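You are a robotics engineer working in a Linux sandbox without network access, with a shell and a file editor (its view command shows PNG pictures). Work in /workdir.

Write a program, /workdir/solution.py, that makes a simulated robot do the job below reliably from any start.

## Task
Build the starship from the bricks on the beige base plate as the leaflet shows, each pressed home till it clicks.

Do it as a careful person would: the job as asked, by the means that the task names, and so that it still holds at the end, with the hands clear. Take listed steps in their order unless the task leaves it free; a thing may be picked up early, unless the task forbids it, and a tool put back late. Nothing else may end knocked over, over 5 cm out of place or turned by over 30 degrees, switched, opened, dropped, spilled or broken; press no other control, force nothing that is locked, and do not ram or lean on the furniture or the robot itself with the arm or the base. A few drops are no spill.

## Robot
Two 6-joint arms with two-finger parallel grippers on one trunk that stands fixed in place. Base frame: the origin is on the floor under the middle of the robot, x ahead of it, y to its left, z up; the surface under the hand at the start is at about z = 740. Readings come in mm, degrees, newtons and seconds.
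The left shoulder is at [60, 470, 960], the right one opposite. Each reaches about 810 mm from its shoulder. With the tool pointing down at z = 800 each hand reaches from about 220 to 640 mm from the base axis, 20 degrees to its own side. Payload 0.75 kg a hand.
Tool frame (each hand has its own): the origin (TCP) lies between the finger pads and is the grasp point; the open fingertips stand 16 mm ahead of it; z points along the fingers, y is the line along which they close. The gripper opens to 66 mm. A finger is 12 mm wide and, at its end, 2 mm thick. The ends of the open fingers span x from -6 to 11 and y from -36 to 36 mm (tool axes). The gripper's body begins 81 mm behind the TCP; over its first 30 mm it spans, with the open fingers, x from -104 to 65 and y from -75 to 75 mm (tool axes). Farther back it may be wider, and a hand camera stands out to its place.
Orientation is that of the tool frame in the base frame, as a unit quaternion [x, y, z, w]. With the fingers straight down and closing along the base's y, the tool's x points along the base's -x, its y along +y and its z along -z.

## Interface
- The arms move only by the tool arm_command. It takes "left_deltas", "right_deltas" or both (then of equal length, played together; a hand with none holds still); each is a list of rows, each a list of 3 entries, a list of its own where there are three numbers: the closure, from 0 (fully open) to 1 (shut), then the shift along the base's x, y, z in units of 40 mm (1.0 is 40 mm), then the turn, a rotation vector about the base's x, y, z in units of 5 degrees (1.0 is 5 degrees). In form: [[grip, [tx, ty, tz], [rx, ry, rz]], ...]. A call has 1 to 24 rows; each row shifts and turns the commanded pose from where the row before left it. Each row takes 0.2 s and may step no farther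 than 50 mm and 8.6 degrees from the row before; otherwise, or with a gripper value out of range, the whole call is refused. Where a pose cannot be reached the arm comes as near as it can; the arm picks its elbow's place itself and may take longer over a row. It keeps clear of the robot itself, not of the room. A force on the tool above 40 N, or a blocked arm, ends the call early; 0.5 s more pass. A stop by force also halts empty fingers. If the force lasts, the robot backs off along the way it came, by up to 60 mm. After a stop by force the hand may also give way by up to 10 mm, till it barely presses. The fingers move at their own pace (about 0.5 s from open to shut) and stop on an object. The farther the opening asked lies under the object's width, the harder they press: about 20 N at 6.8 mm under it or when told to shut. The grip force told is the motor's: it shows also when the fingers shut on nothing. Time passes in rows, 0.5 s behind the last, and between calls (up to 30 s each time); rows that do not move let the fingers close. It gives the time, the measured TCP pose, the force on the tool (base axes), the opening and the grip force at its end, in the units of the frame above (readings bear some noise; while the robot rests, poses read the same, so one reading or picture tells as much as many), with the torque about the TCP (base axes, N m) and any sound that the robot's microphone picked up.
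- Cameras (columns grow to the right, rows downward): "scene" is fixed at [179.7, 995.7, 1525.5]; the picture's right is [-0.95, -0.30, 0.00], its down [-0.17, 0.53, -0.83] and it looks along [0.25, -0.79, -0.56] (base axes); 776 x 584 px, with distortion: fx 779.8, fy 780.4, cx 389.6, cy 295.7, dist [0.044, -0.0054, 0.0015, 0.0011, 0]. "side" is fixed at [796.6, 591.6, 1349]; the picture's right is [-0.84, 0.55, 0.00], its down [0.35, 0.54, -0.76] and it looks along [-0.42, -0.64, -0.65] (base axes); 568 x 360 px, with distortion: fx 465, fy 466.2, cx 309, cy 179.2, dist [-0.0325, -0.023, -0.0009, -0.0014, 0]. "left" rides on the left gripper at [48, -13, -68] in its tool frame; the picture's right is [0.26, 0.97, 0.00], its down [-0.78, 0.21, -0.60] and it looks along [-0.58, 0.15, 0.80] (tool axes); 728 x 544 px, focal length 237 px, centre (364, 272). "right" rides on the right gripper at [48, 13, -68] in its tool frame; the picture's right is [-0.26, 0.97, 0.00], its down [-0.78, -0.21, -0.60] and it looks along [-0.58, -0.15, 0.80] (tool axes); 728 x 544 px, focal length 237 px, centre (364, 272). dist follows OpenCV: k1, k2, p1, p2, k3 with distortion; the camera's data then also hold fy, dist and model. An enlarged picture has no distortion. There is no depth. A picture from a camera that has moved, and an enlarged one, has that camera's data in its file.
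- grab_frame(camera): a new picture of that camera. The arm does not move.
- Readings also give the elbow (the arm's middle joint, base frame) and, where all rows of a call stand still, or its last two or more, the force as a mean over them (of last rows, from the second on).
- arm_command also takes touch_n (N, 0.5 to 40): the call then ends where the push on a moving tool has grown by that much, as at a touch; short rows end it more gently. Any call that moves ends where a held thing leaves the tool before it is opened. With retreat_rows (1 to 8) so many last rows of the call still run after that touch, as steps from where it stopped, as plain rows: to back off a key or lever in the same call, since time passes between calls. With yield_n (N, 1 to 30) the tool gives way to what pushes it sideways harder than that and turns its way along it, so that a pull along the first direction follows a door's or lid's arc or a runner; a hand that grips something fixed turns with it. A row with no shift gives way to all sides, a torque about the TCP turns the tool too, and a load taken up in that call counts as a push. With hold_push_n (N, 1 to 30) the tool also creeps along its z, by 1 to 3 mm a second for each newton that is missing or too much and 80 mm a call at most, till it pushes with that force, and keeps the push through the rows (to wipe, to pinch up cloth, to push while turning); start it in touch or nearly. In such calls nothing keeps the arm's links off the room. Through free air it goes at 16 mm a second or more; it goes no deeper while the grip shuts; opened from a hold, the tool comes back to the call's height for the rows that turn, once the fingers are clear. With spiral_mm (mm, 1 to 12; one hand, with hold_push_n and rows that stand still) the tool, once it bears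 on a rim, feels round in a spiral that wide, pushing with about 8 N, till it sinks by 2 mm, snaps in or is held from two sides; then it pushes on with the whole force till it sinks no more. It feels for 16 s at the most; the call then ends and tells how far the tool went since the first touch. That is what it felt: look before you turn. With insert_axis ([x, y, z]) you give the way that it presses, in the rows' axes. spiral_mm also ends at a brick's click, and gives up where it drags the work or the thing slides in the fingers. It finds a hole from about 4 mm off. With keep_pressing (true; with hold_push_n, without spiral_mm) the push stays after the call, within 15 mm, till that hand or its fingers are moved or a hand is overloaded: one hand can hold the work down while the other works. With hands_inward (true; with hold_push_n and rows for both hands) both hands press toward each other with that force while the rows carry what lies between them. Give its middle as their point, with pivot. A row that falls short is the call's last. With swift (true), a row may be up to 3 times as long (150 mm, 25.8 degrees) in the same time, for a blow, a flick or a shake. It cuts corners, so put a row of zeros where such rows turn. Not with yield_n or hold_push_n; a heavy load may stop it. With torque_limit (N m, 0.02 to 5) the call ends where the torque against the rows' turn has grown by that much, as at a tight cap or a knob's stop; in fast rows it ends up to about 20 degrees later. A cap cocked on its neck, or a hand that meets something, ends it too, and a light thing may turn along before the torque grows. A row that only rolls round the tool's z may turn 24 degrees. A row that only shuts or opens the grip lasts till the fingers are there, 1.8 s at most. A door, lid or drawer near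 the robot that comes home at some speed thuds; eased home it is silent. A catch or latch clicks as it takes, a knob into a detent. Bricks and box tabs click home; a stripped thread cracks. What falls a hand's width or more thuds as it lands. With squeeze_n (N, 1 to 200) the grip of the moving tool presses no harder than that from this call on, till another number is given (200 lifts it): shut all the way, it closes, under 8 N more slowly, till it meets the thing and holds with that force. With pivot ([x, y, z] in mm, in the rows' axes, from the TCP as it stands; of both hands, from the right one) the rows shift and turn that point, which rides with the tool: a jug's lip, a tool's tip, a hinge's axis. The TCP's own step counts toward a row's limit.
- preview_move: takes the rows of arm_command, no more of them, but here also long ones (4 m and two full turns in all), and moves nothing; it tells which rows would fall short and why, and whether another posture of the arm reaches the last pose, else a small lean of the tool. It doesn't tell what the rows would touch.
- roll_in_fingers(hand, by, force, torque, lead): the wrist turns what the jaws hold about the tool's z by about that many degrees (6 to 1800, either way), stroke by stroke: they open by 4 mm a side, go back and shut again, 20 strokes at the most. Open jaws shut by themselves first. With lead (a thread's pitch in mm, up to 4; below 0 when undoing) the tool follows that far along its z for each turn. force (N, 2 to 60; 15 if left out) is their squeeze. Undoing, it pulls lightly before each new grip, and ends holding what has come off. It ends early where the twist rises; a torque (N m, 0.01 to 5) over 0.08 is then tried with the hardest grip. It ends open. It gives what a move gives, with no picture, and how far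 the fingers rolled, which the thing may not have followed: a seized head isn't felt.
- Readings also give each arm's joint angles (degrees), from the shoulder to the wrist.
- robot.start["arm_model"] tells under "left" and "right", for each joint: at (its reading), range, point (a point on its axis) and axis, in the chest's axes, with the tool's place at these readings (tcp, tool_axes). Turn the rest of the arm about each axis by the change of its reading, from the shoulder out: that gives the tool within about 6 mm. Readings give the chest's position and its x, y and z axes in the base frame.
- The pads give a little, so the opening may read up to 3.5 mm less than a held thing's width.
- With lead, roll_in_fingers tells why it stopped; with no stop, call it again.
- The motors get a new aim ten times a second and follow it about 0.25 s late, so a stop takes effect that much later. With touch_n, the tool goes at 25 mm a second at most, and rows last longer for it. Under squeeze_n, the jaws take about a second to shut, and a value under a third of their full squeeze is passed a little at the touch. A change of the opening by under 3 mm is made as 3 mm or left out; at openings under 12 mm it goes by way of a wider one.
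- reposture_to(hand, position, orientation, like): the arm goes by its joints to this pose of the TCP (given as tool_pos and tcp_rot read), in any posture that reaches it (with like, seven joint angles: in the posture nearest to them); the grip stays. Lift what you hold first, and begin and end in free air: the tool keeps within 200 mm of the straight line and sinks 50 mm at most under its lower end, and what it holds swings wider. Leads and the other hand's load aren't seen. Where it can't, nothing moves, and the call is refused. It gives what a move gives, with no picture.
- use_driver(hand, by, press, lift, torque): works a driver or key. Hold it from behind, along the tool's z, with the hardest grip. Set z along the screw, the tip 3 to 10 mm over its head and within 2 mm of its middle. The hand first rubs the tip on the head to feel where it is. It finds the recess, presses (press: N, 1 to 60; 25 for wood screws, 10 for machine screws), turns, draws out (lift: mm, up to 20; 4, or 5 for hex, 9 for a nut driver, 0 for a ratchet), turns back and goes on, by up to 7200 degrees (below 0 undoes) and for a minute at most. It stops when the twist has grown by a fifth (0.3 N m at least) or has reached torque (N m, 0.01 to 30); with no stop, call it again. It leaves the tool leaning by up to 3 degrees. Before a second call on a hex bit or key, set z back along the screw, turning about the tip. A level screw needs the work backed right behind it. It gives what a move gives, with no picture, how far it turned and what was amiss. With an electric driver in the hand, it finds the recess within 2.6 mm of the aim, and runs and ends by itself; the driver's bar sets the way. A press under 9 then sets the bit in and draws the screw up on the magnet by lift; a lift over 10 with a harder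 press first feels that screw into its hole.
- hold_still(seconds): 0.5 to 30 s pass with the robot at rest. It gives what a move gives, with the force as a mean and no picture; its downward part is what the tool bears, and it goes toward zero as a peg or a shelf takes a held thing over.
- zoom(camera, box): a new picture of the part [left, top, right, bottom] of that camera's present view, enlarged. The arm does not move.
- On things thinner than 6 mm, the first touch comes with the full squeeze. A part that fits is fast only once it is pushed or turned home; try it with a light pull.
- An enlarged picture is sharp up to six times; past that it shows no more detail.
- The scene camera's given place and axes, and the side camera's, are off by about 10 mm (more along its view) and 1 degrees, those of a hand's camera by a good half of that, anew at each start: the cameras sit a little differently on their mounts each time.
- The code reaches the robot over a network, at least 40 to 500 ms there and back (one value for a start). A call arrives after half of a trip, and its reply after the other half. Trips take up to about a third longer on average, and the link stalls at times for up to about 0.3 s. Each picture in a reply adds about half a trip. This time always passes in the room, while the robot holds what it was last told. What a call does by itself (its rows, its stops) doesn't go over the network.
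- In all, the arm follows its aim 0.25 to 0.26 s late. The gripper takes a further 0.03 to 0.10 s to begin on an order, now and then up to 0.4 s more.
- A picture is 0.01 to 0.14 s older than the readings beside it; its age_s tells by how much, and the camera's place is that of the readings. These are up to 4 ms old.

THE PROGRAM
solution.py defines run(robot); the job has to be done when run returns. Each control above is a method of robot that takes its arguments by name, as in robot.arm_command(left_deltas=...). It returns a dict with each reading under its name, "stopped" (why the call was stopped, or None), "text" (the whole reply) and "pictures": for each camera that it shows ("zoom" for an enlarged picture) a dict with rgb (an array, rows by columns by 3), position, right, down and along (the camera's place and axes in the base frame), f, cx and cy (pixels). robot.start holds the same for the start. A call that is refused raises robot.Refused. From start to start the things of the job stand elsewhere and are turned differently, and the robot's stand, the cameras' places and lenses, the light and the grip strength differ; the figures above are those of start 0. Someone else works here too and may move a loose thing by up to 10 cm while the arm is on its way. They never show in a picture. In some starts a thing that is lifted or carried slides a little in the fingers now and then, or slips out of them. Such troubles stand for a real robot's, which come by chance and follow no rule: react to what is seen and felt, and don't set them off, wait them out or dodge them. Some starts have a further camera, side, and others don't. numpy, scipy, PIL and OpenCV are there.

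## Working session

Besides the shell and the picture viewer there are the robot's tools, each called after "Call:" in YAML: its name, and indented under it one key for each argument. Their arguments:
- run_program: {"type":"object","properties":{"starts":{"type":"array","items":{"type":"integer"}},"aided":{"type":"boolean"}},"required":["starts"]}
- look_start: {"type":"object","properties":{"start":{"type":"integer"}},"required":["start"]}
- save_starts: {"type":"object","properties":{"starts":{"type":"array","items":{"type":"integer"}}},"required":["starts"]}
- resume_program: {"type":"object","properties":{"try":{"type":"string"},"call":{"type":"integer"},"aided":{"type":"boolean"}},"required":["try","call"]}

Start 0 reads:
time: 0.0
left_tool_pos: [353.6, 221.8, 1001.0]
left_tcp_rot: [0.001, 1.0, 0.005, -0.006]
left_force: [-0.6, 0.5, -0.9]
left_ft_torque: [-0.01, 0.02, -0.01]
left_grip_width: 66.0
left_grip_force: 0.1
left_joint angles: [40.2, 6.3, 0.0, 93.5, 0.0, 81.1, 40.0]
left_elbow: [130.1, 410.1, 1252.1]
right_tool_pos: [337.3, -101.3, 1006.2]
right_tcp_rot: [-0.003, 1.0, -0.006, -0.006]
right_force: [0.0, 0.0, -0.3]
right_ft_torque: [0.01, 0.03, -0.03]
right_grip_width: 66.0
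right_grip_force: 0.0
right_joint angles: [53.0, 21.4, 0.0, 70.9, 0.1, 88.7, 52.7]
right_elbow: [158.9, -338.2, 1218.1]
chest position: [-0.1, -0.0, 959.8]
chest axes: [[1.0, 0.0, 0.0], [0.0, 1.0, 0.0], [0.0, 0.0, 1.0]]
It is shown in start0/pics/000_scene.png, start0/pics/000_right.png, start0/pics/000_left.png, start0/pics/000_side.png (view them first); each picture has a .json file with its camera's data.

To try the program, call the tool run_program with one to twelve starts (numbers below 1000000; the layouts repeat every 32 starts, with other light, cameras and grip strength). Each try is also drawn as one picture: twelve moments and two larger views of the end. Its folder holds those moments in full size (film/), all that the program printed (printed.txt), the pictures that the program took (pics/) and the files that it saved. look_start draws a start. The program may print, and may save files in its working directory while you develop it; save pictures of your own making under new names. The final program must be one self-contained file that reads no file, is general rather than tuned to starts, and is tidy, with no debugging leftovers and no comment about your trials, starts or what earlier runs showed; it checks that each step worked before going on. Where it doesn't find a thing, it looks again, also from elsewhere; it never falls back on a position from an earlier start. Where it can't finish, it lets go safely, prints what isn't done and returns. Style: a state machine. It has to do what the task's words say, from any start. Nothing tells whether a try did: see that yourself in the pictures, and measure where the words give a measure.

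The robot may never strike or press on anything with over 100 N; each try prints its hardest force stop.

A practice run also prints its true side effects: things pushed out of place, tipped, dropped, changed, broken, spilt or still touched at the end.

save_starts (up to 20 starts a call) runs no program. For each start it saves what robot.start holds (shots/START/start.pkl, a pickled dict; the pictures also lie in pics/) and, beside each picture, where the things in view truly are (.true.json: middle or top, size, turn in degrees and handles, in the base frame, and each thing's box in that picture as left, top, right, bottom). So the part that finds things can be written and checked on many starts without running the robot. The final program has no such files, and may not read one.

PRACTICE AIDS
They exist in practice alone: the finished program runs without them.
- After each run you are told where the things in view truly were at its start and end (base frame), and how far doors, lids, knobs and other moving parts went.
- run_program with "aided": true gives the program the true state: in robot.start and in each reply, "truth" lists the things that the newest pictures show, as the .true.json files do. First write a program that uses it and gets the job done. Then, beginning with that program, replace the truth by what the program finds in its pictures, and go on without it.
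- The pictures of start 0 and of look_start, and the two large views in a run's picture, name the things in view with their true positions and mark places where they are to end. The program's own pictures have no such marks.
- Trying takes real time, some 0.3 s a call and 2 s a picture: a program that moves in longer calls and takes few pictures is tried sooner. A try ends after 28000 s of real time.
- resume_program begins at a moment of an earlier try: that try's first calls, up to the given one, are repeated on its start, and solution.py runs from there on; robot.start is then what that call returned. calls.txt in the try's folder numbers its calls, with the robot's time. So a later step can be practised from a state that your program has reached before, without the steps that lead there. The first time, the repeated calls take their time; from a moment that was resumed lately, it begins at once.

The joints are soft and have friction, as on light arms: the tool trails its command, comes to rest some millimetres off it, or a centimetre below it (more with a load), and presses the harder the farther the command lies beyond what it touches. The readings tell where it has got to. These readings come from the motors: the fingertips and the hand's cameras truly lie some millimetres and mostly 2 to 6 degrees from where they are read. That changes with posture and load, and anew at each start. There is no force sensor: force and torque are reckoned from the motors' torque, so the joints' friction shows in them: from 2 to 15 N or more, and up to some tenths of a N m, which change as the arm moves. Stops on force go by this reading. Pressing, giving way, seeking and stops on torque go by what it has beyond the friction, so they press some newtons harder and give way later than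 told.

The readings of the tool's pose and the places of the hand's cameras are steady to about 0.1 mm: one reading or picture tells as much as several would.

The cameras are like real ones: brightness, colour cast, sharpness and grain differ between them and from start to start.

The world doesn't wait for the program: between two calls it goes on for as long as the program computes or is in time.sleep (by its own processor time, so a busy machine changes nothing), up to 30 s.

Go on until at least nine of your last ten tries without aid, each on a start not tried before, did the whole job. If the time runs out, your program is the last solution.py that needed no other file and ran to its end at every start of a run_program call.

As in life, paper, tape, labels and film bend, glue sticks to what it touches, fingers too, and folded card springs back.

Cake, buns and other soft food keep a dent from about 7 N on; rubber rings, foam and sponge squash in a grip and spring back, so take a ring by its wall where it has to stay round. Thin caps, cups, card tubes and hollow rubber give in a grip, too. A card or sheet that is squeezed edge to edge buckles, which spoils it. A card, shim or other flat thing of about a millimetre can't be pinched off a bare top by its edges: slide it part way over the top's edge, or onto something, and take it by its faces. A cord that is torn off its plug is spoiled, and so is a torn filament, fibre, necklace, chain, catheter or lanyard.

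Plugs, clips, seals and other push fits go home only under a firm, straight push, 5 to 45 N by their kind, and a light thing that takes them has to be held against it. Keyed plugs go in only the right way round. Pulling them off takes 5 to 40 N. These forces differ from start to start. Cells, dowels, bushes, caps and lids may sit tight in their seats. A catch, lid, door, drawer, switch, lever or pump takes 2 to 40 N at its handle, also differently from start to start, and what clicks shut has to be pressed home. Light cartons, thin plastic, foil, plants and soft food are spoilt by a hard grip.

```bash
cd /workdir; ls -laR . | head -50; cat start0/pics/*.json; nproc; free -g; python3 -c "import cv2, scipy, numpy; print(cv2.__version__, scipy.__version__, numpy.__version__)"; pip list 2>/dev/null
```

```text
.:
total 16
drwxr-xr-x  4 agent agent 4096 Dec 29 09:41 .
drwxr-xr-x 22 root  root  4096 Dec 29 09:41 ..
drwxr-xr-x  2 agent agent 4096 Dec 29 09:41 pics
drwxr-xr-x  3 agent agent 4096 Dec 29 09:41 start0

./pics:
total 8
drwxr-xr-x 2 agent agent 4096 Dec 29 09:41 .
drwxr-xr-x 4 agent agent 4096 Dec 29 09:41 ..

./start0:
total 12
drwxr-xr-x 3 agent agent 4096 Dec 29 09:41 .
drwxr-xr-x 4 agent agent 4096 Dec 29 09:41 ..
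drwxr-xr-x 2 agent agent 4096 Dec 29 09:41 pics

./start0/pics:
total 1948
drwxr-xr-x 2 agent agent   4096 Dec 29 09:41 .
drwxr-xr-x 3 agent agent   4096 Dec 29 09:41 ..
-rw-r--r-- 1 agent agent    196 Jan  1  1970 000_left.json
-rw-r--r-- 1 agent agent 506406 Jan  1  1970 000_left.png
-rw-r--r-- 1 agent agent    195 Jan  1  1970 000_right.json
-rw-r--r-- 1 agent agent 506498 Jan  1  1970 000_right.png
-rw-r--r-- 1 agent agent    272 Jan  1  1970 000_scene.json
-rw-r--r-- 1 agent agent 643167 Jan  1  1970 000_scene.png
-rw-r--r-- 1 agent agent    273 Jan  1  1970 000_side.json
-rw-r--r-- 1 agent agent 306321 Jan  1  1970 000_side.png
{"position": [305.9, 208.3, 1068.4], "right": [-0.2539, 0.9672, 0.0128], "down": [0.7832, 0.1978, 0.5894], "along": [0.5675, 0.1597, -0.8078], "f": 237.2, "cx": 364.0, "cy": 272.0, "age_s": 0.114}{"position": [289.0, -88.1, 1074.0], "right": [0.2507, 0.968, -0.0148], "down": [0.7839, -0.194, 0.5898], "along": [0.568, -0.1594, -0.8075], "f": 237.2, "cx": 364.0, "cy": 272.0, "age_s": 0.101}{"position": [179.7, 995.7, 1525.5], "right": [-0.9548, -0.2973, 0.0], "down": [-0.1663, 0.534, -0.829], "along": [0.2465, -0.7915, -0.5593], "f": 779.8, "cx": 389.6, "cy": 295.7, "fy": 780.4, "dist": [0.044, -0.0054, 0.0015, 0.0011, 0], "model": "radial", "age_s": 0.119}{"position": [796.6, 591.6, 1349.0], "right": [-0.8384, 0.545, 0.0], "down": [0.3523, 0.542, -0.763], "along": [-0.4158, -0.6397, -0.6464], "f": 465.0, "cx": 309.0, "cy": 179.2, "fy": 466.2, "dist": [-0.0325, -0.023, -0.0009, -0.0014, 0], "model": "radial", "age_s": 0.087}2
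               total        used        free      shared  buff/cache   available
Mem:               3           0           3           0           0           3
Swap:              0           0           0
4.12.0 1.16.1 2.3.5
```

View /workdir/start0/pics/000_scene.png

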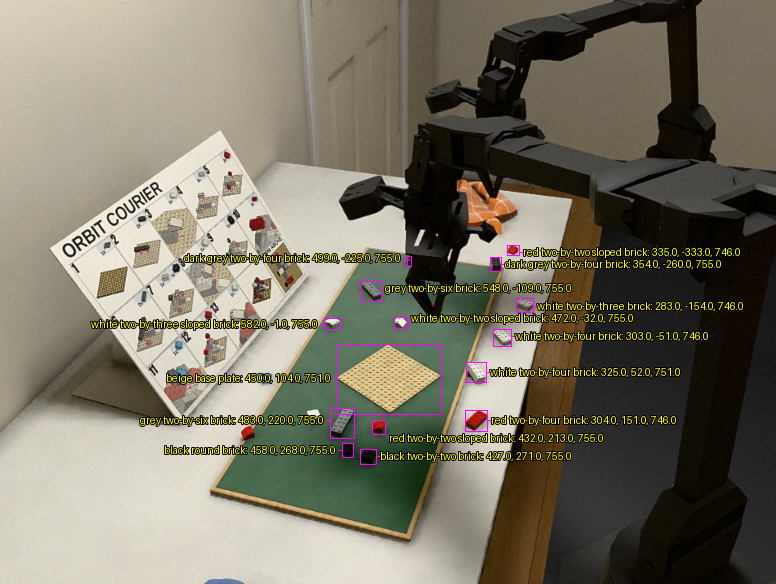

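View /workdir/start0/pics/000_right.png

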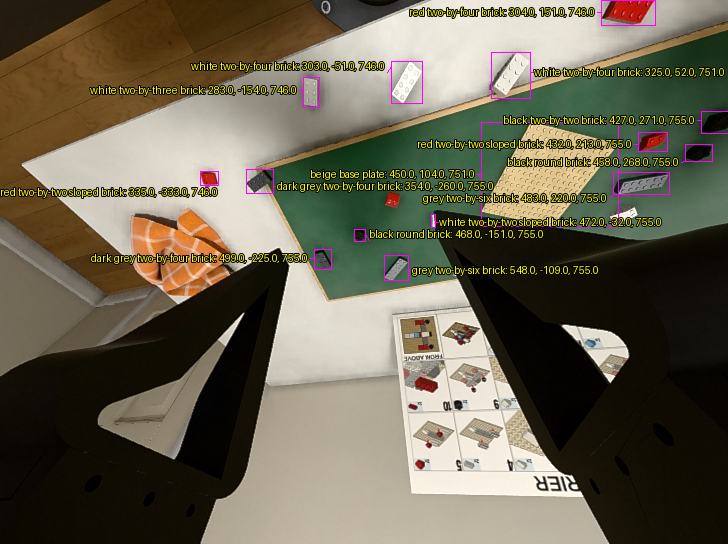

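View /workdir/start0/pics/000_left.png

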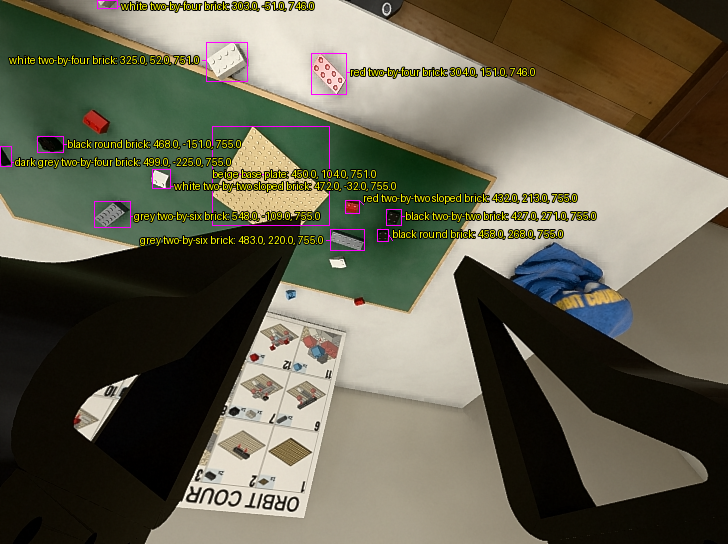

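View /workdir/start0/pics/000_side.png

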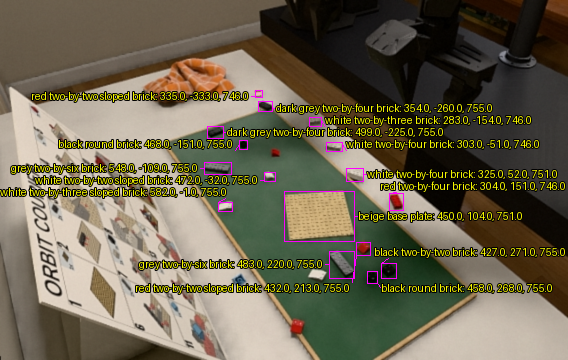

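Call:
save_starts:
  starts: [0,1,2,3,4,5,6,7,8,9,10,11,12,13,14,15]

```text
shots/0: start.pkl, pics/000_scene.true.json, pics/000_right.true.json, pics/000_left.true.json, pics/000_side.true.json
shots/1: start.pkl, pics/000_scene.true.json, pics/000_right.true.json, pics/000_left.true.json, pics/000_side.true.json
shots/2: start.pkl, pics/000_scene.true.json, pics/000_right.true.json, pics/000_left.true.json, pics/000_side.true.json
shots/3: start.pkl, pics/000_scene.true.json, pics/000_right.true.json, pics/000_left.true.json, pics/000_side.true.json
shots/4: start.pkl, pics/000_scene.true.json, pics/000_right.true.json, pics/000_left.true.json, pics/000_side.true.json
shots/5: start.pkl, pics/000_scene.true.json, pics/000_right.true.json, pics/000_left.true.json, pics/000_side.true.json
shots/6: start.pkl, pics/000_scene.true.json, pics/000_right.true.json, pics/000_left.true.json, pics/000_side.true.json
shots/7: start.pkl, pics/000_scene.true.json, pics/000_right.true.json, pics/000_left.true.json, pics/000_side.true.json
shots/8: start.pkl, pics/000_scene.true.json, pics/000_right.true.json, pics/000_left.true.json, pics/000_side.true.json
shots/9: start.pkl, pics/000_scene.true.json, pics/000_right.true.json, pics/000_left.true.json, pics/000_side.true.json
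shots/10: start.pkl, pics/000_scene.true.json, pics/000_right.true.json, pics/000_left.true.json, pics/000_side.true.json
shots/11: start.pkl, pics/000_scene.true.json, pics/000_right.true.json, pics/000_left.true.json, pics/000_side.true.json
shots/12: start.pkl, pics/000_scene.true.json, pics/000_right.true.json, pics/000_left.true.json, pics/000_side.true.json
shots/13: start.pkl, pics/000_scene.true.json, pics/000_right.true.json, pics/000_left.true.json, pics/000_side.true.json
shots/14: start.pkl, pics/000_scene.true.json, pics/000_right.true.json, pics/000_left.true.json, pics/000_side.true.json
shots/15: start.pkl, pics/000_scene.true.json, pics/000_right.true.json, pics/000_left.true.json, pics/000_side.true.json
```

Call:
save_starts:
  starts: [16,17,18,19,20,21,22,23,24,25,26,27,28,29,30,31]

```text
shots/16: start.pkl, pics/000_scene.true.json, pics/000_right.true.json, pics/000_left.true.json, pics/000_side.true.json
shots/17: start.pkl, pics/000_scene.true.json, pics/000_right.true.json, pics/000_left.true.json, pics/000_side.true.json
shots/18: start.pkl, pics/000_scene.true.json, pics/000_right.true.json, pics/000_left.true.json, pics/000_side.true.json
shots/19: start.pkl, pics/000_scene.true.json, pics/000_right.true.json, pics/000_left.true.json, pics/000_side.true.json
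shots/20: start.pkl, pics/000_scene.true.json, pics/000_right.true.json, pics/000_left.true.json, pics/000_side.true.json
shots/21: start.pkl, pics/000_scene.true.json, pics/000_right.true.json, pics/000_left.true.json, pics/000_side.true.json
shots/22: start.pkl, pics/000_scene.true.json, pics/000_right.true.json, pics/000_left.true.json, pics/000_side.true.json
shots/23: start.pkl, pics/000_scene.true.json, pics/000_right.true.json, pics/000_left.true.json, pics/000_side.true.json
shots/24: start.pkl, pics/000_scene.true.json, pics/000_right.true.json, pics/000_left.true.json, pics/000_side.true.json
shots/25: start.pkl, pics/000_scene.true.json, pics/000_right.true.json, pics/000_left.true.json, pics/000_side.true.json
shots/26: start.pkl, pics/000_scene.true.json, pics/000_right.true.json, pics/000_left.true.json, pics/000_side.true.json
shots/27: start.pkl, pics/000_scene.true.json, pics/000_right.true.json, pics/000_left.true.json, pics/000_side.true.json
shots/28: start.pkl, pics/000_scene.true.json, pics/000_right.true.json, pics/000_left.true.json, pics/000_side.true.json
shots/29: start.pkl, pics/000_scene.true.json, pics/000_right.true.json, pics/000_left.true.json, pics/000_side.true.json
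shots/30: start.pkl, pics/000_scene.true.json, pics/000_right.true.json, pics/000_left.true.json, pics/000_side.true.json
shots/31: start.pkl, pics/000_scene.true.json, pics/000_right.true.json, pics/000_left.true.json, pics/000_side.true.json
```

```bash
cd /workdir; ls shots/0 shots/0/pics; python3 -c "
import pickle, numpy as np
s=pickle.load(open('shots/0/start.pkl','rb'))
for k,v in s.items():
    if k=='pictures':
        for c,p in v.items(): print(c,{a:(b.shape if hasattr(b,'shape') and a=='rgb' else b) for a,b in p.items()})
    else: print(k,v)
"; cat shots/0/pics/000_scene.true.json | head -c 5000
```

```text
shots/0:
pics
start.pkl

shots/0/pics:
000_left.json
000_left.png
000_left.true.json
000_right.json
000_right.png
000_right.true.json
000_scene.json
000_scene.png
000_scene.true.json
000_side.json
000_side.png
000_side.true.json
stopped None
text time: 0.0
left_tool_pos: [353.6, 221.8, 1001.0]
left_tcp_rot: [0.001, 1.0, 0.005, -0.006]
left_force: [-0.6, 0.5, -0.9]
left_ft_torque: [-0.01, 0.02, -0.01]
left_grip_width: 66.0
left_grip_force: 0.1
left_joint angles: [40.2, 6.3, 0.0, 93.5, 0.0, 81.1, 40.0]
left_elbow: [130.1, 410.1, 1252.1]
right_tool_pos: [337.3, -101.3, 1006.2]
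right_tcp_rot: [-0.003, 1.0, -0.006, -0.006]
right_force: [0.0, 0.0, -0.3]
right_ft_torque: [0.01, 0.03, -0.03]
right_grip_width: 66.0
right_grip_force: 0.0
right_joint angles: [53.0, 21.4, 0.0, 70.9, 0.1, 88.7, 52.7]
right_elbow: [158.9, -338.2, 1218.1]
chest position: [-0.1, -0.0, 959.8]
chest axes: [[1.0, 0.0, 0.0], [0.0, 1.0, 0.0], [0.0, 0.0, 1.0]]
time 0.0
left_tool_pos [353.6, 221.8, 1001.0]
left_tcp_rot [0.001, 1.0, 0.005, -0.006]
left_force [-0.6, 0.5, -0.9]
left_ft_torque [-0.01, 0.02, -0.01]
left_grip_width 66.0
left_grip_force 0.1
left_joint angles [40.2, 6.3, 0.0, 93.5, 0.0, 81.1, 40.0]
left_elbow [130.1, 410.1, 1252.1]
right_tool_pos [337.3, -101.3, 1006.2]
right_tcp_rot [-0.003, 1.0, -0.006, -0.006]
right_force [0.0, 0.0, -0.3]
right_ft_torque [0.01, 0.03, -0.03]
right_grip_width 66.0
right_grip_force 0.0
right_joint angles [53.0, 21.4, 0.0, 70.9, 0.1, 88.7, 52.7]
right_elbow [158.9, -338.2, 1218.1]
chest position [-0.1, -0.0, 959.8]
chest axes [[1.0, 0.0, 0.0], [0.0, 1.0, 0.0], [0.0, 0.0, 1.0]]
scene {'position': array([ 179.7,  995.7, 1525.5]), 'right': array([-0.9548, -0.2973,  0.    ]), 'down': array([-0.1663,  0.534 , -0.829 ]), 'along': array([ 0.2465, -0.7915, -0.5593]), 'f': 779.8, 'cx': 389.6, 'cy': 295.7, 'fy': 780.4, 'dist': array([ 0.044 , -0.0054,  0.0015,  0.0011,  0.    ]), 'model': 'radial', 'age_s': 0.119, 'rgb': (584, 776, 3)}
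right {'position': array([ 289. ,  -88.1, 1074. ]), 'right': array([ 0.2507,  0.968 , -0.0148]), 'down': array([ 0.7839, -0.194 ,  0.5898]), 'along': array([ 0.568 , -0.1594, -0.8075]), 'f': 237.2, 'cx': 364.0, 'cy': 272.0, 'age_s': 0.101, 'rgb': (544, 728, 3)}
left {'position': array([ 305.9,  208.3, 1068.4]), 'right': array([-0.2539,  0.9672,  0.0128]), 'down': array([0.7832, 0.1978, 0.5894]), 'along': array([ 0.5675,  0.1597, -0.8078]), 'f': 237.2, 'cx': 364.0, 'cy': 272.0, 'age_s': 0.114, 'rgb': (544, 728, 3)}
side {'position': array([ 796.6,  591.6, 1349. ]), 'right': array([-0.8384,  0.545 ,  0.    ]), 'down': array([ 0.3523,  0.542 , -0.763 ]), 'along': array([-0.4158, -0.6397, -0.6464]), 'f': 465.0, 'cx': 309.0, 'cy': 179.2, 'fy': 466.2, 'dist': array([-0.0325, -0.023 , -0.0009, -0.0014,  0.    ]), 'model': 'radial', 'age_s': 0.087, 'rgb': (360, 568, 3)}
arm_model {'left': {'at': [40.22, 6.31, 0.0, 93.48, 0.03, 81.11, 40.03], 'range': [[-175.0, 175.0], [-104.0, 70.0], [0.0, 0.0], [2.0, 178.0], [-175.0, 175.0], [-105.0, 126.0], [-175.0, 175.0]], 'point': [[60.0, 470.0, -48.0], [60.0, 470.0, 0.0], [60.0, 470.0, 0.0], [130.4, 410.5, 291.6], [280.9, 283.2, 257.6], [356.1, 219.6, 240.6], [354.8, 220.6, 135.9]], 'axis': [[0.0, 0.0, -1.0], [0.6457, 0.7636, 0.0], [0.0, 0.0, 0.0], [0.6457, 0.7636, 0.0], [-0.7525, 0.6363, 0.17], [0.6456, 0.7637, -0.0005], [0.0123, -0.0097, 0.9999]], 'slides': [False, False, False, False, False, False, False], 'tcp': [353.7, 221.6, 40.9], 'tool_axes': [[-0.9999, 0.0023, 0.0116], [0.0024, 1.0, 0.0097], [-0.0115, 0.0097, -0.9999]]}, 'right': {'at': [53.02, 21.36, 0.0, 70.89, 0.13, 88.73, 52.68], 'range': [[-175.0, 175.0], [-104.0, 70.0], [0.0, 0.0], [2.0, 178.0], [-175.0, 175.0], [-105.0, 126.0], [-175.0, 175.0]], 'point': [[60.0, -470.0, -48.0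], [60.0, -470.0, 0.0], [60.0, -470.0, 0.0], [159.1, -338.4, 257.7], [279.3, -178.8, 249.9], [339.4, -99.0, 246.0], [338.1, -100.2, 141.2]], 'axis': [[0.0, 0.0, 1.0], [-0.7988, 0.6016, 0.0], [0.0, 0.0, 0.0], [-0.7988, 0.6016, 0.0], [0.6011, 0.7982, -0.0391], [-0.7988, 0.6016, 0.0023], [-0.0121, -0.0122, -0.9999]], 'slides': [False, False, False, False, False, False, False], 'tcp': [337.1, -101.4, 46.3], 'tool_axes': [[-0.9999, -0.005, 0.0114], [-0.0052, 0.9999, -0.0121], [-0.0113, -0.0122, -0.9999]]}}
{"time_s": 0.0, "things": [{"name": "beige base plate", "centre": [450.0, 104.0, 751.0], "size": [112.0, 112.0, 5.0], "yaw": 63.0, "tilt": 0, "foot_top_z": [749.0, 754.0], "box": [337, 344, 441, 414]}, {"name": "dark grey two-by-four brick", "centre": [354.0, -260.0, 755.0], "size": [32.0, 16.0, 11.0], "yaw": -74.0, "tilt": 0, "foot_top_z": [749.0, 760.0], "box": [490, 257, 501, 271]}, {"name": "dark grey two-by-four brick", "centre": [499.0, -225.0, 755.0], "size": [32.0, 16.0, 11.0], "yaw": 4.0, "tilt": 0, "foot_top_z": [749.0, 760.0], "box": [407, 256, 411, 266]}, {"name": "white two-by-three sloped brick", "centre": [582.0, -1.0, 755.0], "size": [24.0, 16.0, 11.0], "yaw": -33.0, "tilt": 0, "foot_top_z": [749.0, 760.0], "box": [324, 318, 340, 329]}, {"name": "white two-by-four brick", "centre": [325.0, 52.0, 751.0], "size": [32.0, 16.0, 11.0], "yaw": 133.0, "tilt": 19, "foot_top_z": [740.0, 761.0], "box": [466, 362, 486, 382]}, {"name": "white two-by-four brick", "centre": [303.0, -51.0, 746.0], "size": [32.0, 16.0, 11.0], "yaw": 133.0, "tilt": 0, "foot_top_z": [740.0, 751.0], "box": [493, 329, 511, 346]}, {"name": "red two-by-two sloped brick", "centre": [432.0, 213.0, 755.0], "size": [16.0, 16.0, 11.0], "yaw": 6.0, "tilt": 0, "foot_top_z": [749.0, 760.0], "box": [372,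 420, 385, 434]}, {"name": "red two-by-two sloped brick", "centre": [335.0, -333.0, 746.0], "size": [16.0, 16.0, 11.0], "yaw": 66.0, "tilt": 0, "foot_top_z": [740.0, 751.0], "box": [507, 245, 519, 255]}, {"name": "grey two-by-six brick", "centre": [548.0, -109.0, 755.0], "size": [48.0, 16.0, 11.0], "yaw": -44.0, "tilt": 0, "foot_top_z": [749.0, 760.0], "box": [361, 281, 381, 301]}, {"name": "grey two-by-six brick", "centre": [483.0, 220.0, 755.0], "size": [48.0, 16.0, 11.0], "yaw": 87.0, "tilt": 0, "foot_top_z": [749.0, 760.0], "box": [330, 408, 354, 438]}, {"name": "black two-by-two brick", "centre": [427.0, 271.0, 755.0], "size": [16.0, 16.0, 11.0], "yaw": -90.0, "tilt": 0, "foot_top_z": [749.0, 760.0], "box": [360, 449, 376, 464]}, {"name": "white two-by-three brick", "centre": [283.0, -154.0, 746.0], "size": [24.0, 16.0, 11.0], "yaw": 157.0, "tilt": 0, "foot_top_z": [740.0, 751.0], "box": [516, 298, 533, 312]}, {"name": "white two-by-two sloped brick", "centre": [472.0, -32.0, 755.0], "size": [16.0, 16.0, 11.0], "yaw": 172.0, "tilt": 0, "foot_top_z": [749.0, 760.0], "box": [394, 317, 407, 328]}, {"name": "black round brick", "centre": [468.0, -151.0, 755.0], "size": [16.0, 16.0, 11.0], "yaw": 102.0, "tilt": 0, "foot_top_z": [749.0, 760.0]}, {"name": "black round brick", "centre": [458.0, 268.0, 755.0], "size": [16.0, 16.0, 11.0], "yaw": 19.0, "tilt": 0, "foot_top_z": [749.0, 760.0], "box": [342, 443, 353, 457]}, {"name": "red two-by-four brick", "centre": [304.0, 151.0, 746.0], "size": [32.0, 16.0, 11.0], "yaw": -113.0, "tilt": 0, "foot_top_z": [740.0, 751.0], "box": [465, 410, 487, 431]}]}
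```

```bash
cd /workdir; cat > truth.py <<'E'
import json,glob
def truth(s):
    out={}
    for f in glob.glob(f'shots/{s}/pics/*.true.json'):
        for t in json.load(open(f))['things']:
            t=dict(t); t.pop('box',None)
            out[(t['name'],tuple(t['centre']))]=t
    return [out[k] for k in sorted(out)]
if __name__=='__main__':
    import sys
    for s in sys.argv[1:]:
        print('start',s)
        for t in truth(s): print('  ',t['name'],t['centre'],t['size'],t['yaw'],t['tilt'],t['foot_top_z'],{k:v for k,v in t.items() if k not in('name','centre','size','yaw','tilt','foot_top_z')})
E
python3 truth.py 0 1 2
python3 -c "
from truth import truth
import collections
for s in range(32):
    T=truth(s)
    p=[t for t in T if 'base' in t['name']]
    print(s,len(T),[(t['centre'],t['yaw'],t['size']) for t in p], 'tilted',[(t['name'],t['tilt']) for t in T if t['tilt']])
c=collections.Counter()
for s in range(32):
    for t in truth(s): c[(t['name'],tuple(t['size']))]+=1
for k,v in sorted(c.items()): print(k,v)
"

```

```text
start 0
   beige base plate [450.0, 104.0, 751.0] [112.0, 112.0, 5.0] 63.0 0 [749.0, 754.0] {}
   black round brick [458.0, 268.0, 755.0] [16.0, 16.0, 11.0] 19.0 0 [749.0, 760.0] {}
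   black round brick [468.0, -151.0, 755.0] [16.0, 16.0, 11.0] 102.0 0 [749.0, 760.0] {}
   black two-by-two brick [427.0, 271.0, 755.0] [16.0, 16.0, 11.0] -90.0 0 [749.0, 760.0] {}
   dark grey two-by-four brick [354.0, -260.0, 755.0] [32.0, 16.0, 11.0] -74.0 0 [749.0, 760.0] {}
   dark grey two-by-four brick [499.0, -225.0, 755.0] [32.0, 16.0, 11.0] 4.0 0 [749.0, 760.0] {}
   grey two-by-six brick [483.0, 220.0, 755.0] [48.0, 16.0, 11.0] 87.0 0 [749.0, 760.0] {}
   grey two-by-six brick [548.0, -109.0, 755.0] [48.0, 16.0, 11.0] -44.0 0 [749.0, 760.0] {}
   red two-by-four brick [304.0, 151.0, 746.0] [32.0, 16.0, 11.0] -113.0 0 [740.0, 751.0] {}
   red two-by-two sloped brick [335.0, -333.0, 746.0] [16.0, 16.0, 11.0] 66.0 0 [740.0, 751.0] {}
   red two-by-two sloped brick [432.0, 213.0, 755.0] [16.0, 16.0, 11.0] 6.0 0 [749.0, 760.0] {}
   white two-by-four brick [303.0, -51.0, 746.0] [32.0, 16.0, 11.0] 133.0 0 [740.0, 751.0] {}
   white two-by-four brick [325.0, 52.0, 751.0] [32.0, 16.0, 11.0] 133.0 19 [740.0, 761.0] {}
   white two-by-three brick [283.0, -154.0, 746.0] [24.0, 16.0, 11.0] 157.0 0 [740.0, 751.0] {}
   white two-by-three sloped brick [582.0, -1.0, 755.0] [24.0, 16.0, 11.0] -33.0 0 [749.0, 760.0] {}
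   white two-by-two sloped brick [472.0, -32.0, 755.0] [16.0, 16.0, 11.0] 172.0 0 [749.0, 760.0] {}
start 1
   beige base plate [451.0, 19.0, 751.0] [112.0, 112.0, 5.0] 87.0 0 [749.0, 754.0] {}
   black round brick [459.0, 287.0, 755.0] [16.0, 16.0, 11.0] -159.0 0 [749.0, 760.0] {}
   black round brick [555.0, -119.0, 755.0] [16.0, 16.0, 11.0] -3.0 0 [749.0, 760.0] {}
   black two-by-two brick [427.0, 271.0, 755.0] [16.0, 16.0, 11.0] -90.0 0 [749.0, 760.0] {}
   dark grey two-by-four brick [294.0, 147.0, 746.0] [32.0, 16.0, 11.0] 47.0 0 [740.0, 751.0] {}
   dark grey two-by-four brick [422.0, 151.0, 755.0] [32.0, 16.0, 11.0] 43.0 0 [749.0, 760.0] {}
   grey two-by-six brick [419.0, -173.0, 755.0] [48.0, 16.0, 11.0] 82.0 0 [749.0, 760.0] {}
   grey two-by-six brick [483.0, 220.0, 755.0] [48.0, 16.0, 11.0] 87.0 0 [749.0, 760.0] {}
   red two-by-four brick [551.0, 154.0, 755.0] [32.0, 16.0, 11.0] 15.0 0 [749.0, 760.0] {}
   red two-by-two sloped brick [429.0, 224.0, 755.0] [16.0, 16.0, 11.0] -92.0 0 [749.0, 760.0] {}
   red two-by-two sloped brick [540.0, 113.0, 755.0] [16.0, 16.0, 11.0] 15.0 0 [749.0, 760.0] {}
   white two-by-four brick [347.0, -203.0, 755.0] [32.0, 16.0, 11.0] 155.0 0 [749.0, 760.0] {}
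   white two-by-four brick [374.0, -249.0, 755.0] [32.0, 16.0, 11.0] -133.0 0 [749.0, 760.0] {}
   white two-by-three brick [435.0, -302.0, 746.0] [24.0, 16.0, 11.0] -25.0 0 [740.0, 751.0] {}
   white two-by-three sloped brick [599.0, 13.0, 755.0] [24.0, 16.0, 11.0] 11.0 0 [749.0, 760.0] {}
   white two-by-two sloped brick [325.0, 59.0, 748.0] [16.0, 16.0, 11.0] 141.0 90 [740.0, 756.0] {}
start 2
   beige base plate [504.0, 32.0, 751.0] [112.0, 112.0, 5.0] -106.0 0 [749.0, 754.0] {}
   black round brick [530.0, 238.0, 755.0] [16.0, 16.0, 11.0] 95.0 0 [749.0, 760.0] {}
   black round brick [598.0, -87.0, 755.0] [16.0, 16.0, 11.0] -118.0 0 [749.0, 760.0] {}
   black two-by-two brick [495.0, 237.0, 755.0] [16.0, 16.0, 11.0] 155.0 0 [749.0, 760.0] {}
   dark grey two-by-four brick [636.0, -96.0, 755.0] [32.0, 16.0, 11.0] 94.0 0 [749.0, 760.0] {}
   dark grey two-by-four brick [665.0, 140.0, 752.0] [32.0, 16.0, 11.0] -56.0 26 [740.0, 764.0] {}
   grey two-by-six brick [437.0, -384.0, 746.0] [48.0, 16.0, 11.0] 174.0 0 [740.0, 751.0] {}
   grey two-by-six brick [533.0, 170.0, 755.0] [48.0, 16.0, 11.0] 87.0 0 [749.0, 760.0] {}
   red two-by-four brick [345.0, 219.0, 746.0] [32.0, 16.0, 11.0] 143.0 0 [740.0, 751.0] {}
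   red two-by-two sloped brick [494.0, 176.0, 755.0] [16.0, 16.0, 11.0] 132.0 0 [749.0, 760.0] {}
   red two-by-two sloped brick [604.0, -20.0, 755.0] [16.0, 16.0, 11.0] 100.0 0 [749.0, 760.0] {}
   white two-by-four brick [404.0, 54.0, 755.0] [32.0, 16.0, 11.0] -3.0 0 [749.0, 760.0] {}
   white two-by-four brick [466.0, -93.0, 755.0] [32.0, 16.0, 11.0] 81.0 0 [749.0, 760.0] {}
   white two-by-three brick [586.0, -253.0, 755.0] [24.0, 16.0, 11.0] 160.0 0 [749.0, 760.0] {}
   white two-by-three sloped brick [533.0, -259.0, 755.0] [24.0, 16.0, 11.0] 84.0 0 [749.0, 760.0] {}
   white two-by-two sloped brick [562.0, 299.0, 755.0] [16.0, 16.0, 11.0] 98.0 0 [749.0, 760.0] {}
0 16 [([450.0, 104.0, 751.0], 63.0, [112.0, 112.0, 5.0])] tilted [('white two-by-four brick', 19)]
1 16 [([451.0, 19.0, 751.0], 87.0, [112.0, 112.0, 5.0])] tilted [('white two-by-two sloped brick', 90)]
2 16 [([504.0, 32.0, 751.0], -106.0, [112.0, 112.0, 5.0])] tilted [('dark grey two-by-four brick', 26)]
3 16 [([485.0, -82.0, 751.0], -76.0, [112.0, 112.0, 5.0])] tilted []
4 16 [([474.0, -28.0, 751.0], -88.0, [112.0, 112.0, 5.0])] tilted [('dark grey two-by-four brick', 24)]
5 16 [([518.0, -42.0, 751.0], -110.0, [112.0, 112.0, 5.0])] tilted []
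6 16 [([462.0, -41.0, 751.0], -88.0, [112.0, 112.0, 5.0])] tilted []
7 16 [([462.0, -40.0, 751.0], -88.0, [112.0, 112.0, 5.0])] tilted []
8 16 [([442.0, -139.0, 751.0], -170.0, [112.0, 112.0, 5.0])] tilted []
9 16 [([471.0, -144.0, 751.0], -85.0, [112.0, 112.0, 5.0])] tilted [('red two-by-two sloped brick', 140)]
10 16 [([506.0, -75.0, 751.0], -87.0, [112.0, 112.0, 5.0])] tilted []
11 16 [([480.0, -116.0, 751.0], -46.0, [112.0, 112.0, 5.0])] tilted [('white two-by-four brick', 25), ('white two-by-three sloped brick', 90)]
12 16 [([465.0, -85.0, 751.0], -88.0, [112.0, 112.0, 5.0])] tilted [('dark grey two-by-four brick', 25), ('red two-by-two sloped brick', 140)]
13 16 [([467.0, -60.0, 751.0], -102.0, [112.0, 112.0, 5.0])] tilted [('dark grey two-by-four brick', 180), ('grey two-by-six brick', 180)]
14 16 [([462.0, 59.0, 751.0], -88.0, [112.0, 112.0, 5.0])] tilted []
15 16 [([504.0, -76.0, 751.0], 81.0, [112.0, 112.0, 5.0])] tilted [('grey two-by-six brick', 21), ('white two-by-four brick', 180), ('white two-by-four brick', 25)]
16 16 [([488.0, -48.0, 751.0], -90.0, [112.0, 112.0, 5.0])] tilted []
17 16 [([509.0, -96.0, 751.0], -138.0, [112.0, 112.0, 5.0])] tilted [('grey two-by-six brick', 16)]
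18 16 [([527.0, -29.0, 751.0], 88.0, [112.0, 112.0, 5.0])] tilted [('white two-by-four brick', 90)]
19 16 [([454.0, -1.0, 751.0], 74.0, [112.0, 112.0, 5.0])] tilted [('red two-by-four brick', 18)]
20 16 [([520.0, -45.0, 751.0], -89.0, [112.0, 112.0, 5.0])] tilted []
21 16 [([425.0, 204.0, 751.0], -157.0, [112.0, 112.0, 5.0])] tilted [('black round brick', 180)]
22 16 [([514.0, -92.0, 751.0], -179.0, [112.0, 112.0, 5.0])] tilted [('white two-by-four brick', 90)]
23 16 [([462.0, 60.0, 751.0], -88.0, [112.0, 112.0, 5.0])] tilted []
24 16 [([518.0, -70.0, 751.0], -44.0, [112.0, 112.0, 5.0])] tilted []
25 16 [([444.0, -18.0, 751.0], 82.0, [112.0, 112.0, 5.0])] tilted []
26 16 [([447.0, 68.0, 751.0], 176.0, [112.0, 112.0, 5.0])] tilted [('grey two-by-six brick', 22), ('white two-by-four brick', 24), ('white two-by-two sloped brick', 90)]
27 16 [([506.0, -110.0, 751.0], -169.0, [112.0, 112.0, 5.0])] tilted [('dark grey two-by-four brick', 21)]
28 16 [([561.0, -96.0, 751.0], 160.0, [112.0, 112.0, 5.0])] tilted [('white two-by-four brick', 28)]
29 16 [([462.0, -40.0, 751.0], -88.0, [112.0, 112.0, 5.0])] tilted []
30 16 [([462.0, 9.0, 751.0], -88.0, [112.0, 112.0, 5.0])] tilted []
31 16 [([473.0, -103.0, 751.0], 7.0, [112.0, 112.0, 5.0])] tilted [('white two-by-two sloped brick', 36)]
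('beige base plate', (112.0, 112.0, 5.0)) 32
('black round brick', (16.0, 16.0, 11.0)) 64
('black two-by-two brick', (16.0, 16.0, 11.0)) 32
('dark grey two-by-four brick', (32.0, 16.0, 11.0)) 64
('grey two-by-six brick', (48.0, 16.0, 11.0)) 64
('red two-by-four brick', (32.0, 16.0, 11.0)) 32
('red two-by-two sloped brick', (16.0, 16.0, 11.0)) 64
('white two-by-four brick', (32.0, 16.0, 11.0)) 64
('white two-by-three brick', (24.0, 16.0, 11.0)) 32
('white two-by-three sloped brick', (24.0, 16.0, 11.0)) 32
('white two-by-two sloped brick', (16.0, 16.0, 11.0)) 32
```

```bash
cd /workdir; python3 -c "
from PIL import Image
for k in range(2):
    W=Image.new('RGB',(1940,1460))
    for i in range(16):
        im=Image.open(f'shots/{k*16+i}/pics/000_scene.png').convert('RGB'); 
        im=im.resize((485,365),Image.LANCZOS)
        W.paste(im,((i%4)*485,(i//4)*365))
    W.save(f'/tmp/m{k}.png')
"
```

```text
(no output)
```

View /tmp/m0.png

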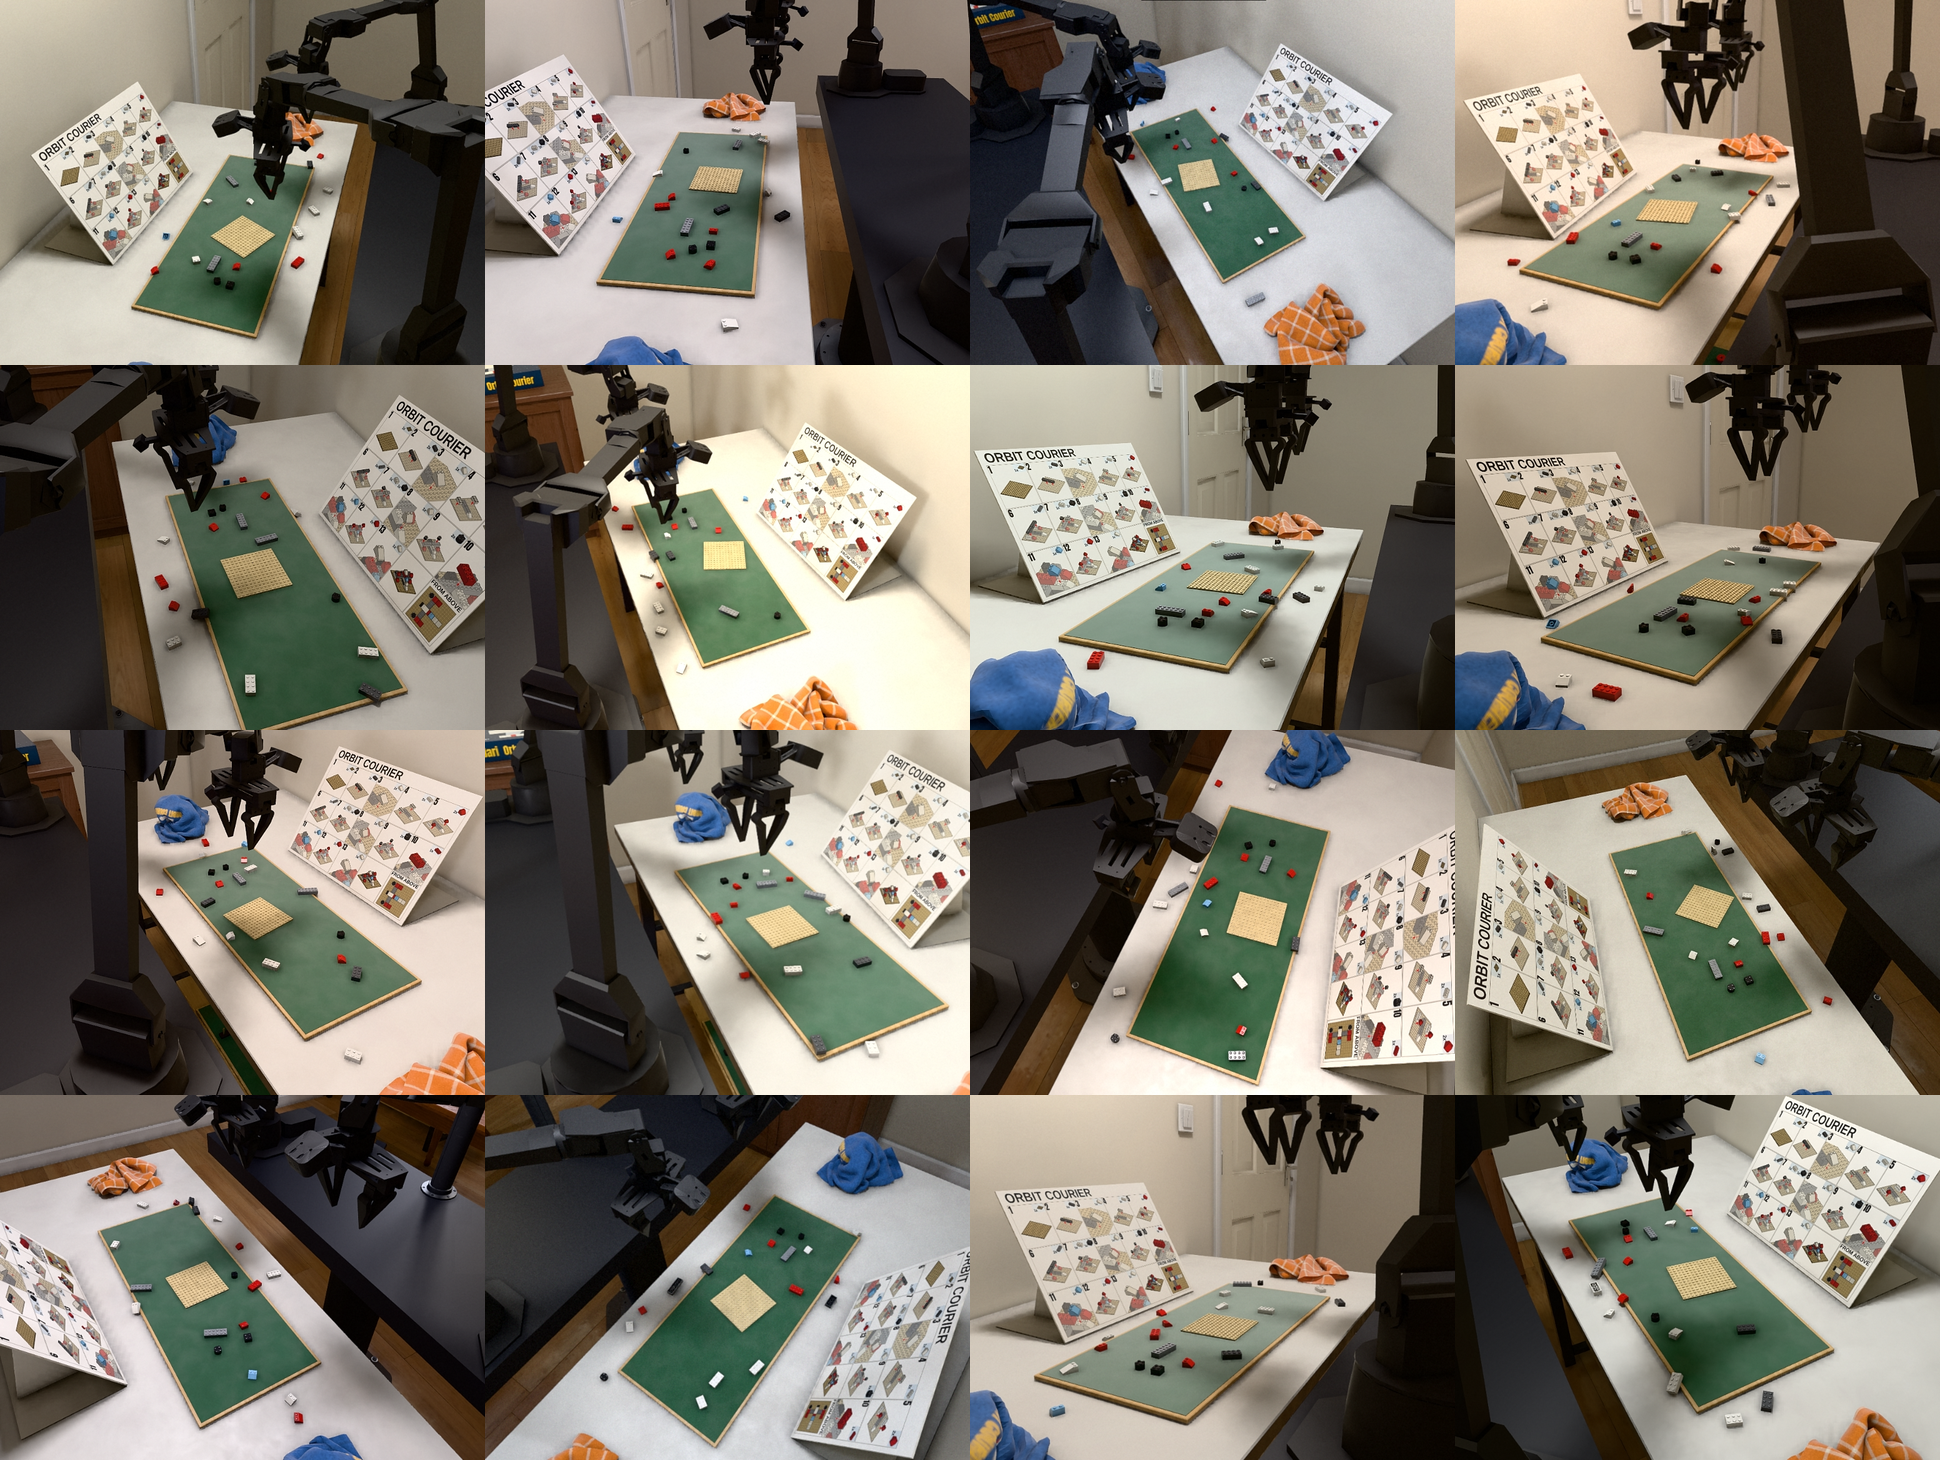

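```bash
cd /workdir; cat > solution.py <<'E'
import numpy as np, pickle
def run(robot):
    print(robot.start.get('truth'))
    r=robot.zoom(camera='scene',box=[0,110,360,390])
    print(r['text']); print({k:(v.shape if k=='rgb' else v) for k,v in r['pictures']['zoom'].items()})
    for y in (150,215,280):
        for x in (10,110,210):
            r=robot.zoom(camera='scene',box=[x,y,x+130,y+98])
    r=robot.zoom(camera='left',box=[180,300,380,520])
    print(r['text']); print({k:(v.shape if k=='rgb' else v) for k,v in r['pictures']['zoom'].items()})
    r=robot.zoom(camera='left',box=[300,100,420,190])
    print(r['text']); print({k:(v.shape if k=='rgb' else v) for k,v in r['pictures']['zoom'].items()})
    r=robot.arm_command(left_deltas=[[0,[0.5,0,0],[0,0,0]]])
    print(r['text']); print(r.keys(), r['pictures'].keys())
    r=robot.grab_frame(camera='left')
    print(r['text']); print(r.keys(), r['pictures'].keys())
    r=robot.preview_move(left_deltas=[[0,[0.5,0,0],[0,0,0]],[0,[20,0,0],[0,0,0]]])
    print(r)
    r=robot.hold_still(seconds=0.5)
    print(r)
    print([a for a in dir(robot) if not a.startswith('_')])
E
```

```text
(no output)
```

Call:
run_program:
  starts: [6]
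  aided: true

```text
start 6: the program ran to its end; ended at 3 s after 16 calls; force stops 0; side effects: none; picture: runs/003_start6/film.png
truly, at the start (base frame, mm): beige base plate middle [462.0, -41.0, 751.0], turned -88.0 degrees; dark grey two-by-four brick middle [351.0, 30.0, 755.0], turned 168.0 degrees; dark grey two-by-four brick middle [304.0, -25.0, 746.0], turned 137.0 degrees; white two-by-three sloped brick middle [282.0, -96.0, 746.0], turned -95.0 degrees; white two-by-four brick middle [429.0, -128.0, 755.0], turned 148.0 degrees; white two-by-four brick middle [577.0, -314.0, 755.0], turned 68.0 degrees; red two-by-two sloped brick middle [429.0, 124.0, 755.0], turned -92.0 degrees; red two-by-two sloped brick middle [569.0, -98.0, 755.0], turned 144.0 degrees; grey two-by-six brick middle [500.0, -217.0, 755.0], turned 46.0 degrees; grey two-by-six brick middle [488.0, 145.0, 755.0], turned 2.0 degrees; black two-by-two brick middle [427.0, 171.0, 755.0], turned -90.0 degrees; white two-by-three brick middle [425.0, -338.0, 755.0], turned -131.0 degrees; white two-by-two sloped brick middle [297.0, 237.0, 746.0], turned -52.0 degrees; black round brick middle [446.0, -421.0, 746.0], turned 35.0 degrees; black round brick middle [480.0, 188.0, 755.0], turned 95.0 degrees; red two-by-four brick middle [515.0, 318.0, 746.0], turned -69.0 degrees
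truly, at the end (base frame, mm): beige base plate middle [462.0, -41.0, 751.0], turned -88.0 degrees; dark grey two-by-four brick middle [351.0, 30.0, 755.0], turned 168.0 degrees; dark grey two-by-four brick middle [304.0, -25.0, 746.0], turned 137.0 degrees; white two-by-three sloped brick middle [282.0, -96.0, 746.0], turned -95.0 degrees; white two-by-four brick middle [429.0, -128.0, 755.0], turned 148.0 degrees; white two-by-four brick middle [577.0, -314.0, 755.0], turned 68.0 degrees; red two-by-two sloped brick middle [429.0, 124.0, 755.0], turned -92.0 degrees; red two-by-two sloped brick middle [569.0, -98.0, 755.0], turned 144.0 degrees; grey two-by-six brick middle [500.0, -217.0, 755.0], turned 46.0 degrees; grey two-by-six brick middle [488.0, 145.0, 755.0], turned 2.0 degrees; black two-by-two brick middle [427.0, 171.0, 755.0], turned -90.0 degrees; white two-by-three brick middle [425.0, -338.0, 755.0], turned -131.0 degrees; white two-by-two sloped brick middle [297.0, 237.0, 746.0], turned -52.0 degrees; black round brick middle [446.0, -421.0, 746.0], turned 35.0 degrees; black round brick middle [480.0, 188.0, 755.0], turned 95.0 degrees; red two-by-four brick middle [515.0, 318.0, 746.0], turned -69.0 degrees
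truth': [{'name': 'beige base plate', 'centre': [462.0, -41.0, 751.0], 'size': [112.0, 112.0, 5.0], 'yaw': -88.0, 'tilt': 0, 'foot_top_z': [749.0, 754.0]}, {'name': 'dark grey two-by-four brick', 'centre': [351.0, 30.0, 755.0], 'size': [32.0, 16.0, 11.0], 'yaw': 168.0, 'tilt': 0, 'foot_top_z': [749.0, 760.0]}, {'name': 'dark grey two-by-four brick', 'centre': [304.0, -25.0, 746.0], 'size': [32.0, 16.0, 11.0], 'yaw': 137.0, 'tilt': 0, 'foot_top_z': [740.0, 751.0]}, {'name': 'white two-by-three sloped brick', 'centre': [282.0, -96.0, 746.0], 'size': [24.0, 16.0, 11.0], 'yaw': -95.0, 'tilt': 0, 'foot_top_z': [740.0, 751.0]}, {'name': 'white two-by-four brick', 'centre': [429.0, -128.0, 755.0], 'size': [32.0, 16.0, 11.0], 'yaw': 148.0, 'tilt': 0, 'foot_top_z': [749.0, 760.0]}, {'name': 'white two-by-four brick', 'centre': [577.0, -314.0, 755.0], 'size': [32.0, 16.0, 11.0], 'yaw': 68.0, 'tilt': 0, 'foot_top_z': [749.0, 760.0]}, {'name': 'red two-by-two sloped brick', 'centre': [429.0, 124.0, 755.0], 'size': [16.0, 16.0, 11.0], 'yaw': -92.0, 'tilt': 0, 'foot_top_z': [749.0, 760.0]}, {'name': 'red two-by-two sloped brick', 'centre': [569.0, -98.0, 755.0], 'size': [16.0, 16.0, 11.0], 'yaw': 144.0, 'tilt': 0, 'foot_top_z': [749.0, 760.0]}, {'name': 'grey two-by-six brick', 'centre': [500.0, -217.0, 755.0], 'size': [48.0, 16.0, 11.0], 'yaw': 46.0, 'tilt': 0, 'foot_top_z': [749.0, 760.0]}, {'name': 'grey two-by-six brick', 'centre': [488.0, 145.0, 755.0], 'size': [48.0, 16.0, 11.0], 'yaw': 2.0, 'tilt': 0, 'foot_top_z': [749.0, 760.0]}, {'name': 'black two-by-two brick', 'centre': [427.0, 171.0, 755.0], 'size': [16.0, 16.0, 11.0], 'yaw': -90.0, 'tilt': 0, 'foot_top_z': [749.0, 760.0]}, {'name': 'white two-by-three brick', 'centre': [425.0, -338.0, 755.0], 'size': [24.0, 16.0, 11.0],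 'yaw': -131.0, 'tilt': 0, 'foot_top_z': [749.0, 760.0]}, {'name': 'white two-by-two sloped brick', 'centre': [297.0, 237.0, 746.0], 'size': [16.0, 16.0, 11.0], 'yaw': -52.0, 'tilt': 0, 'foot_top_z': [740.0, 751.0]}, {'name': 'black round brick', 'centre': [446.0, -421.0, 746.0], 'size': [16.0, 16.0, 11.0], 'yaw': 35.0, 'tilt': 0, 'foot_top_z': [740.0, 751.0]}, {'name': 'black round brick', 'centre': [480.0, 188.0, 755.0], 'size': [16.0, 16.0, 11.0], 'yaw': 95.0, 'tilt': 0, 'foot_top_z': [749.0, 760.0]}, {'name': 'red two-by-four brick', 'centre': [515.0, 318.0, 746.0], 'size': [32.0, 16.0, 11.0], 'yaw': -69.0, 'tilt': 0, 'foot_top_z': [740.0, 751.0]}], 'pictures': {}}
['Refused', 'start']
```

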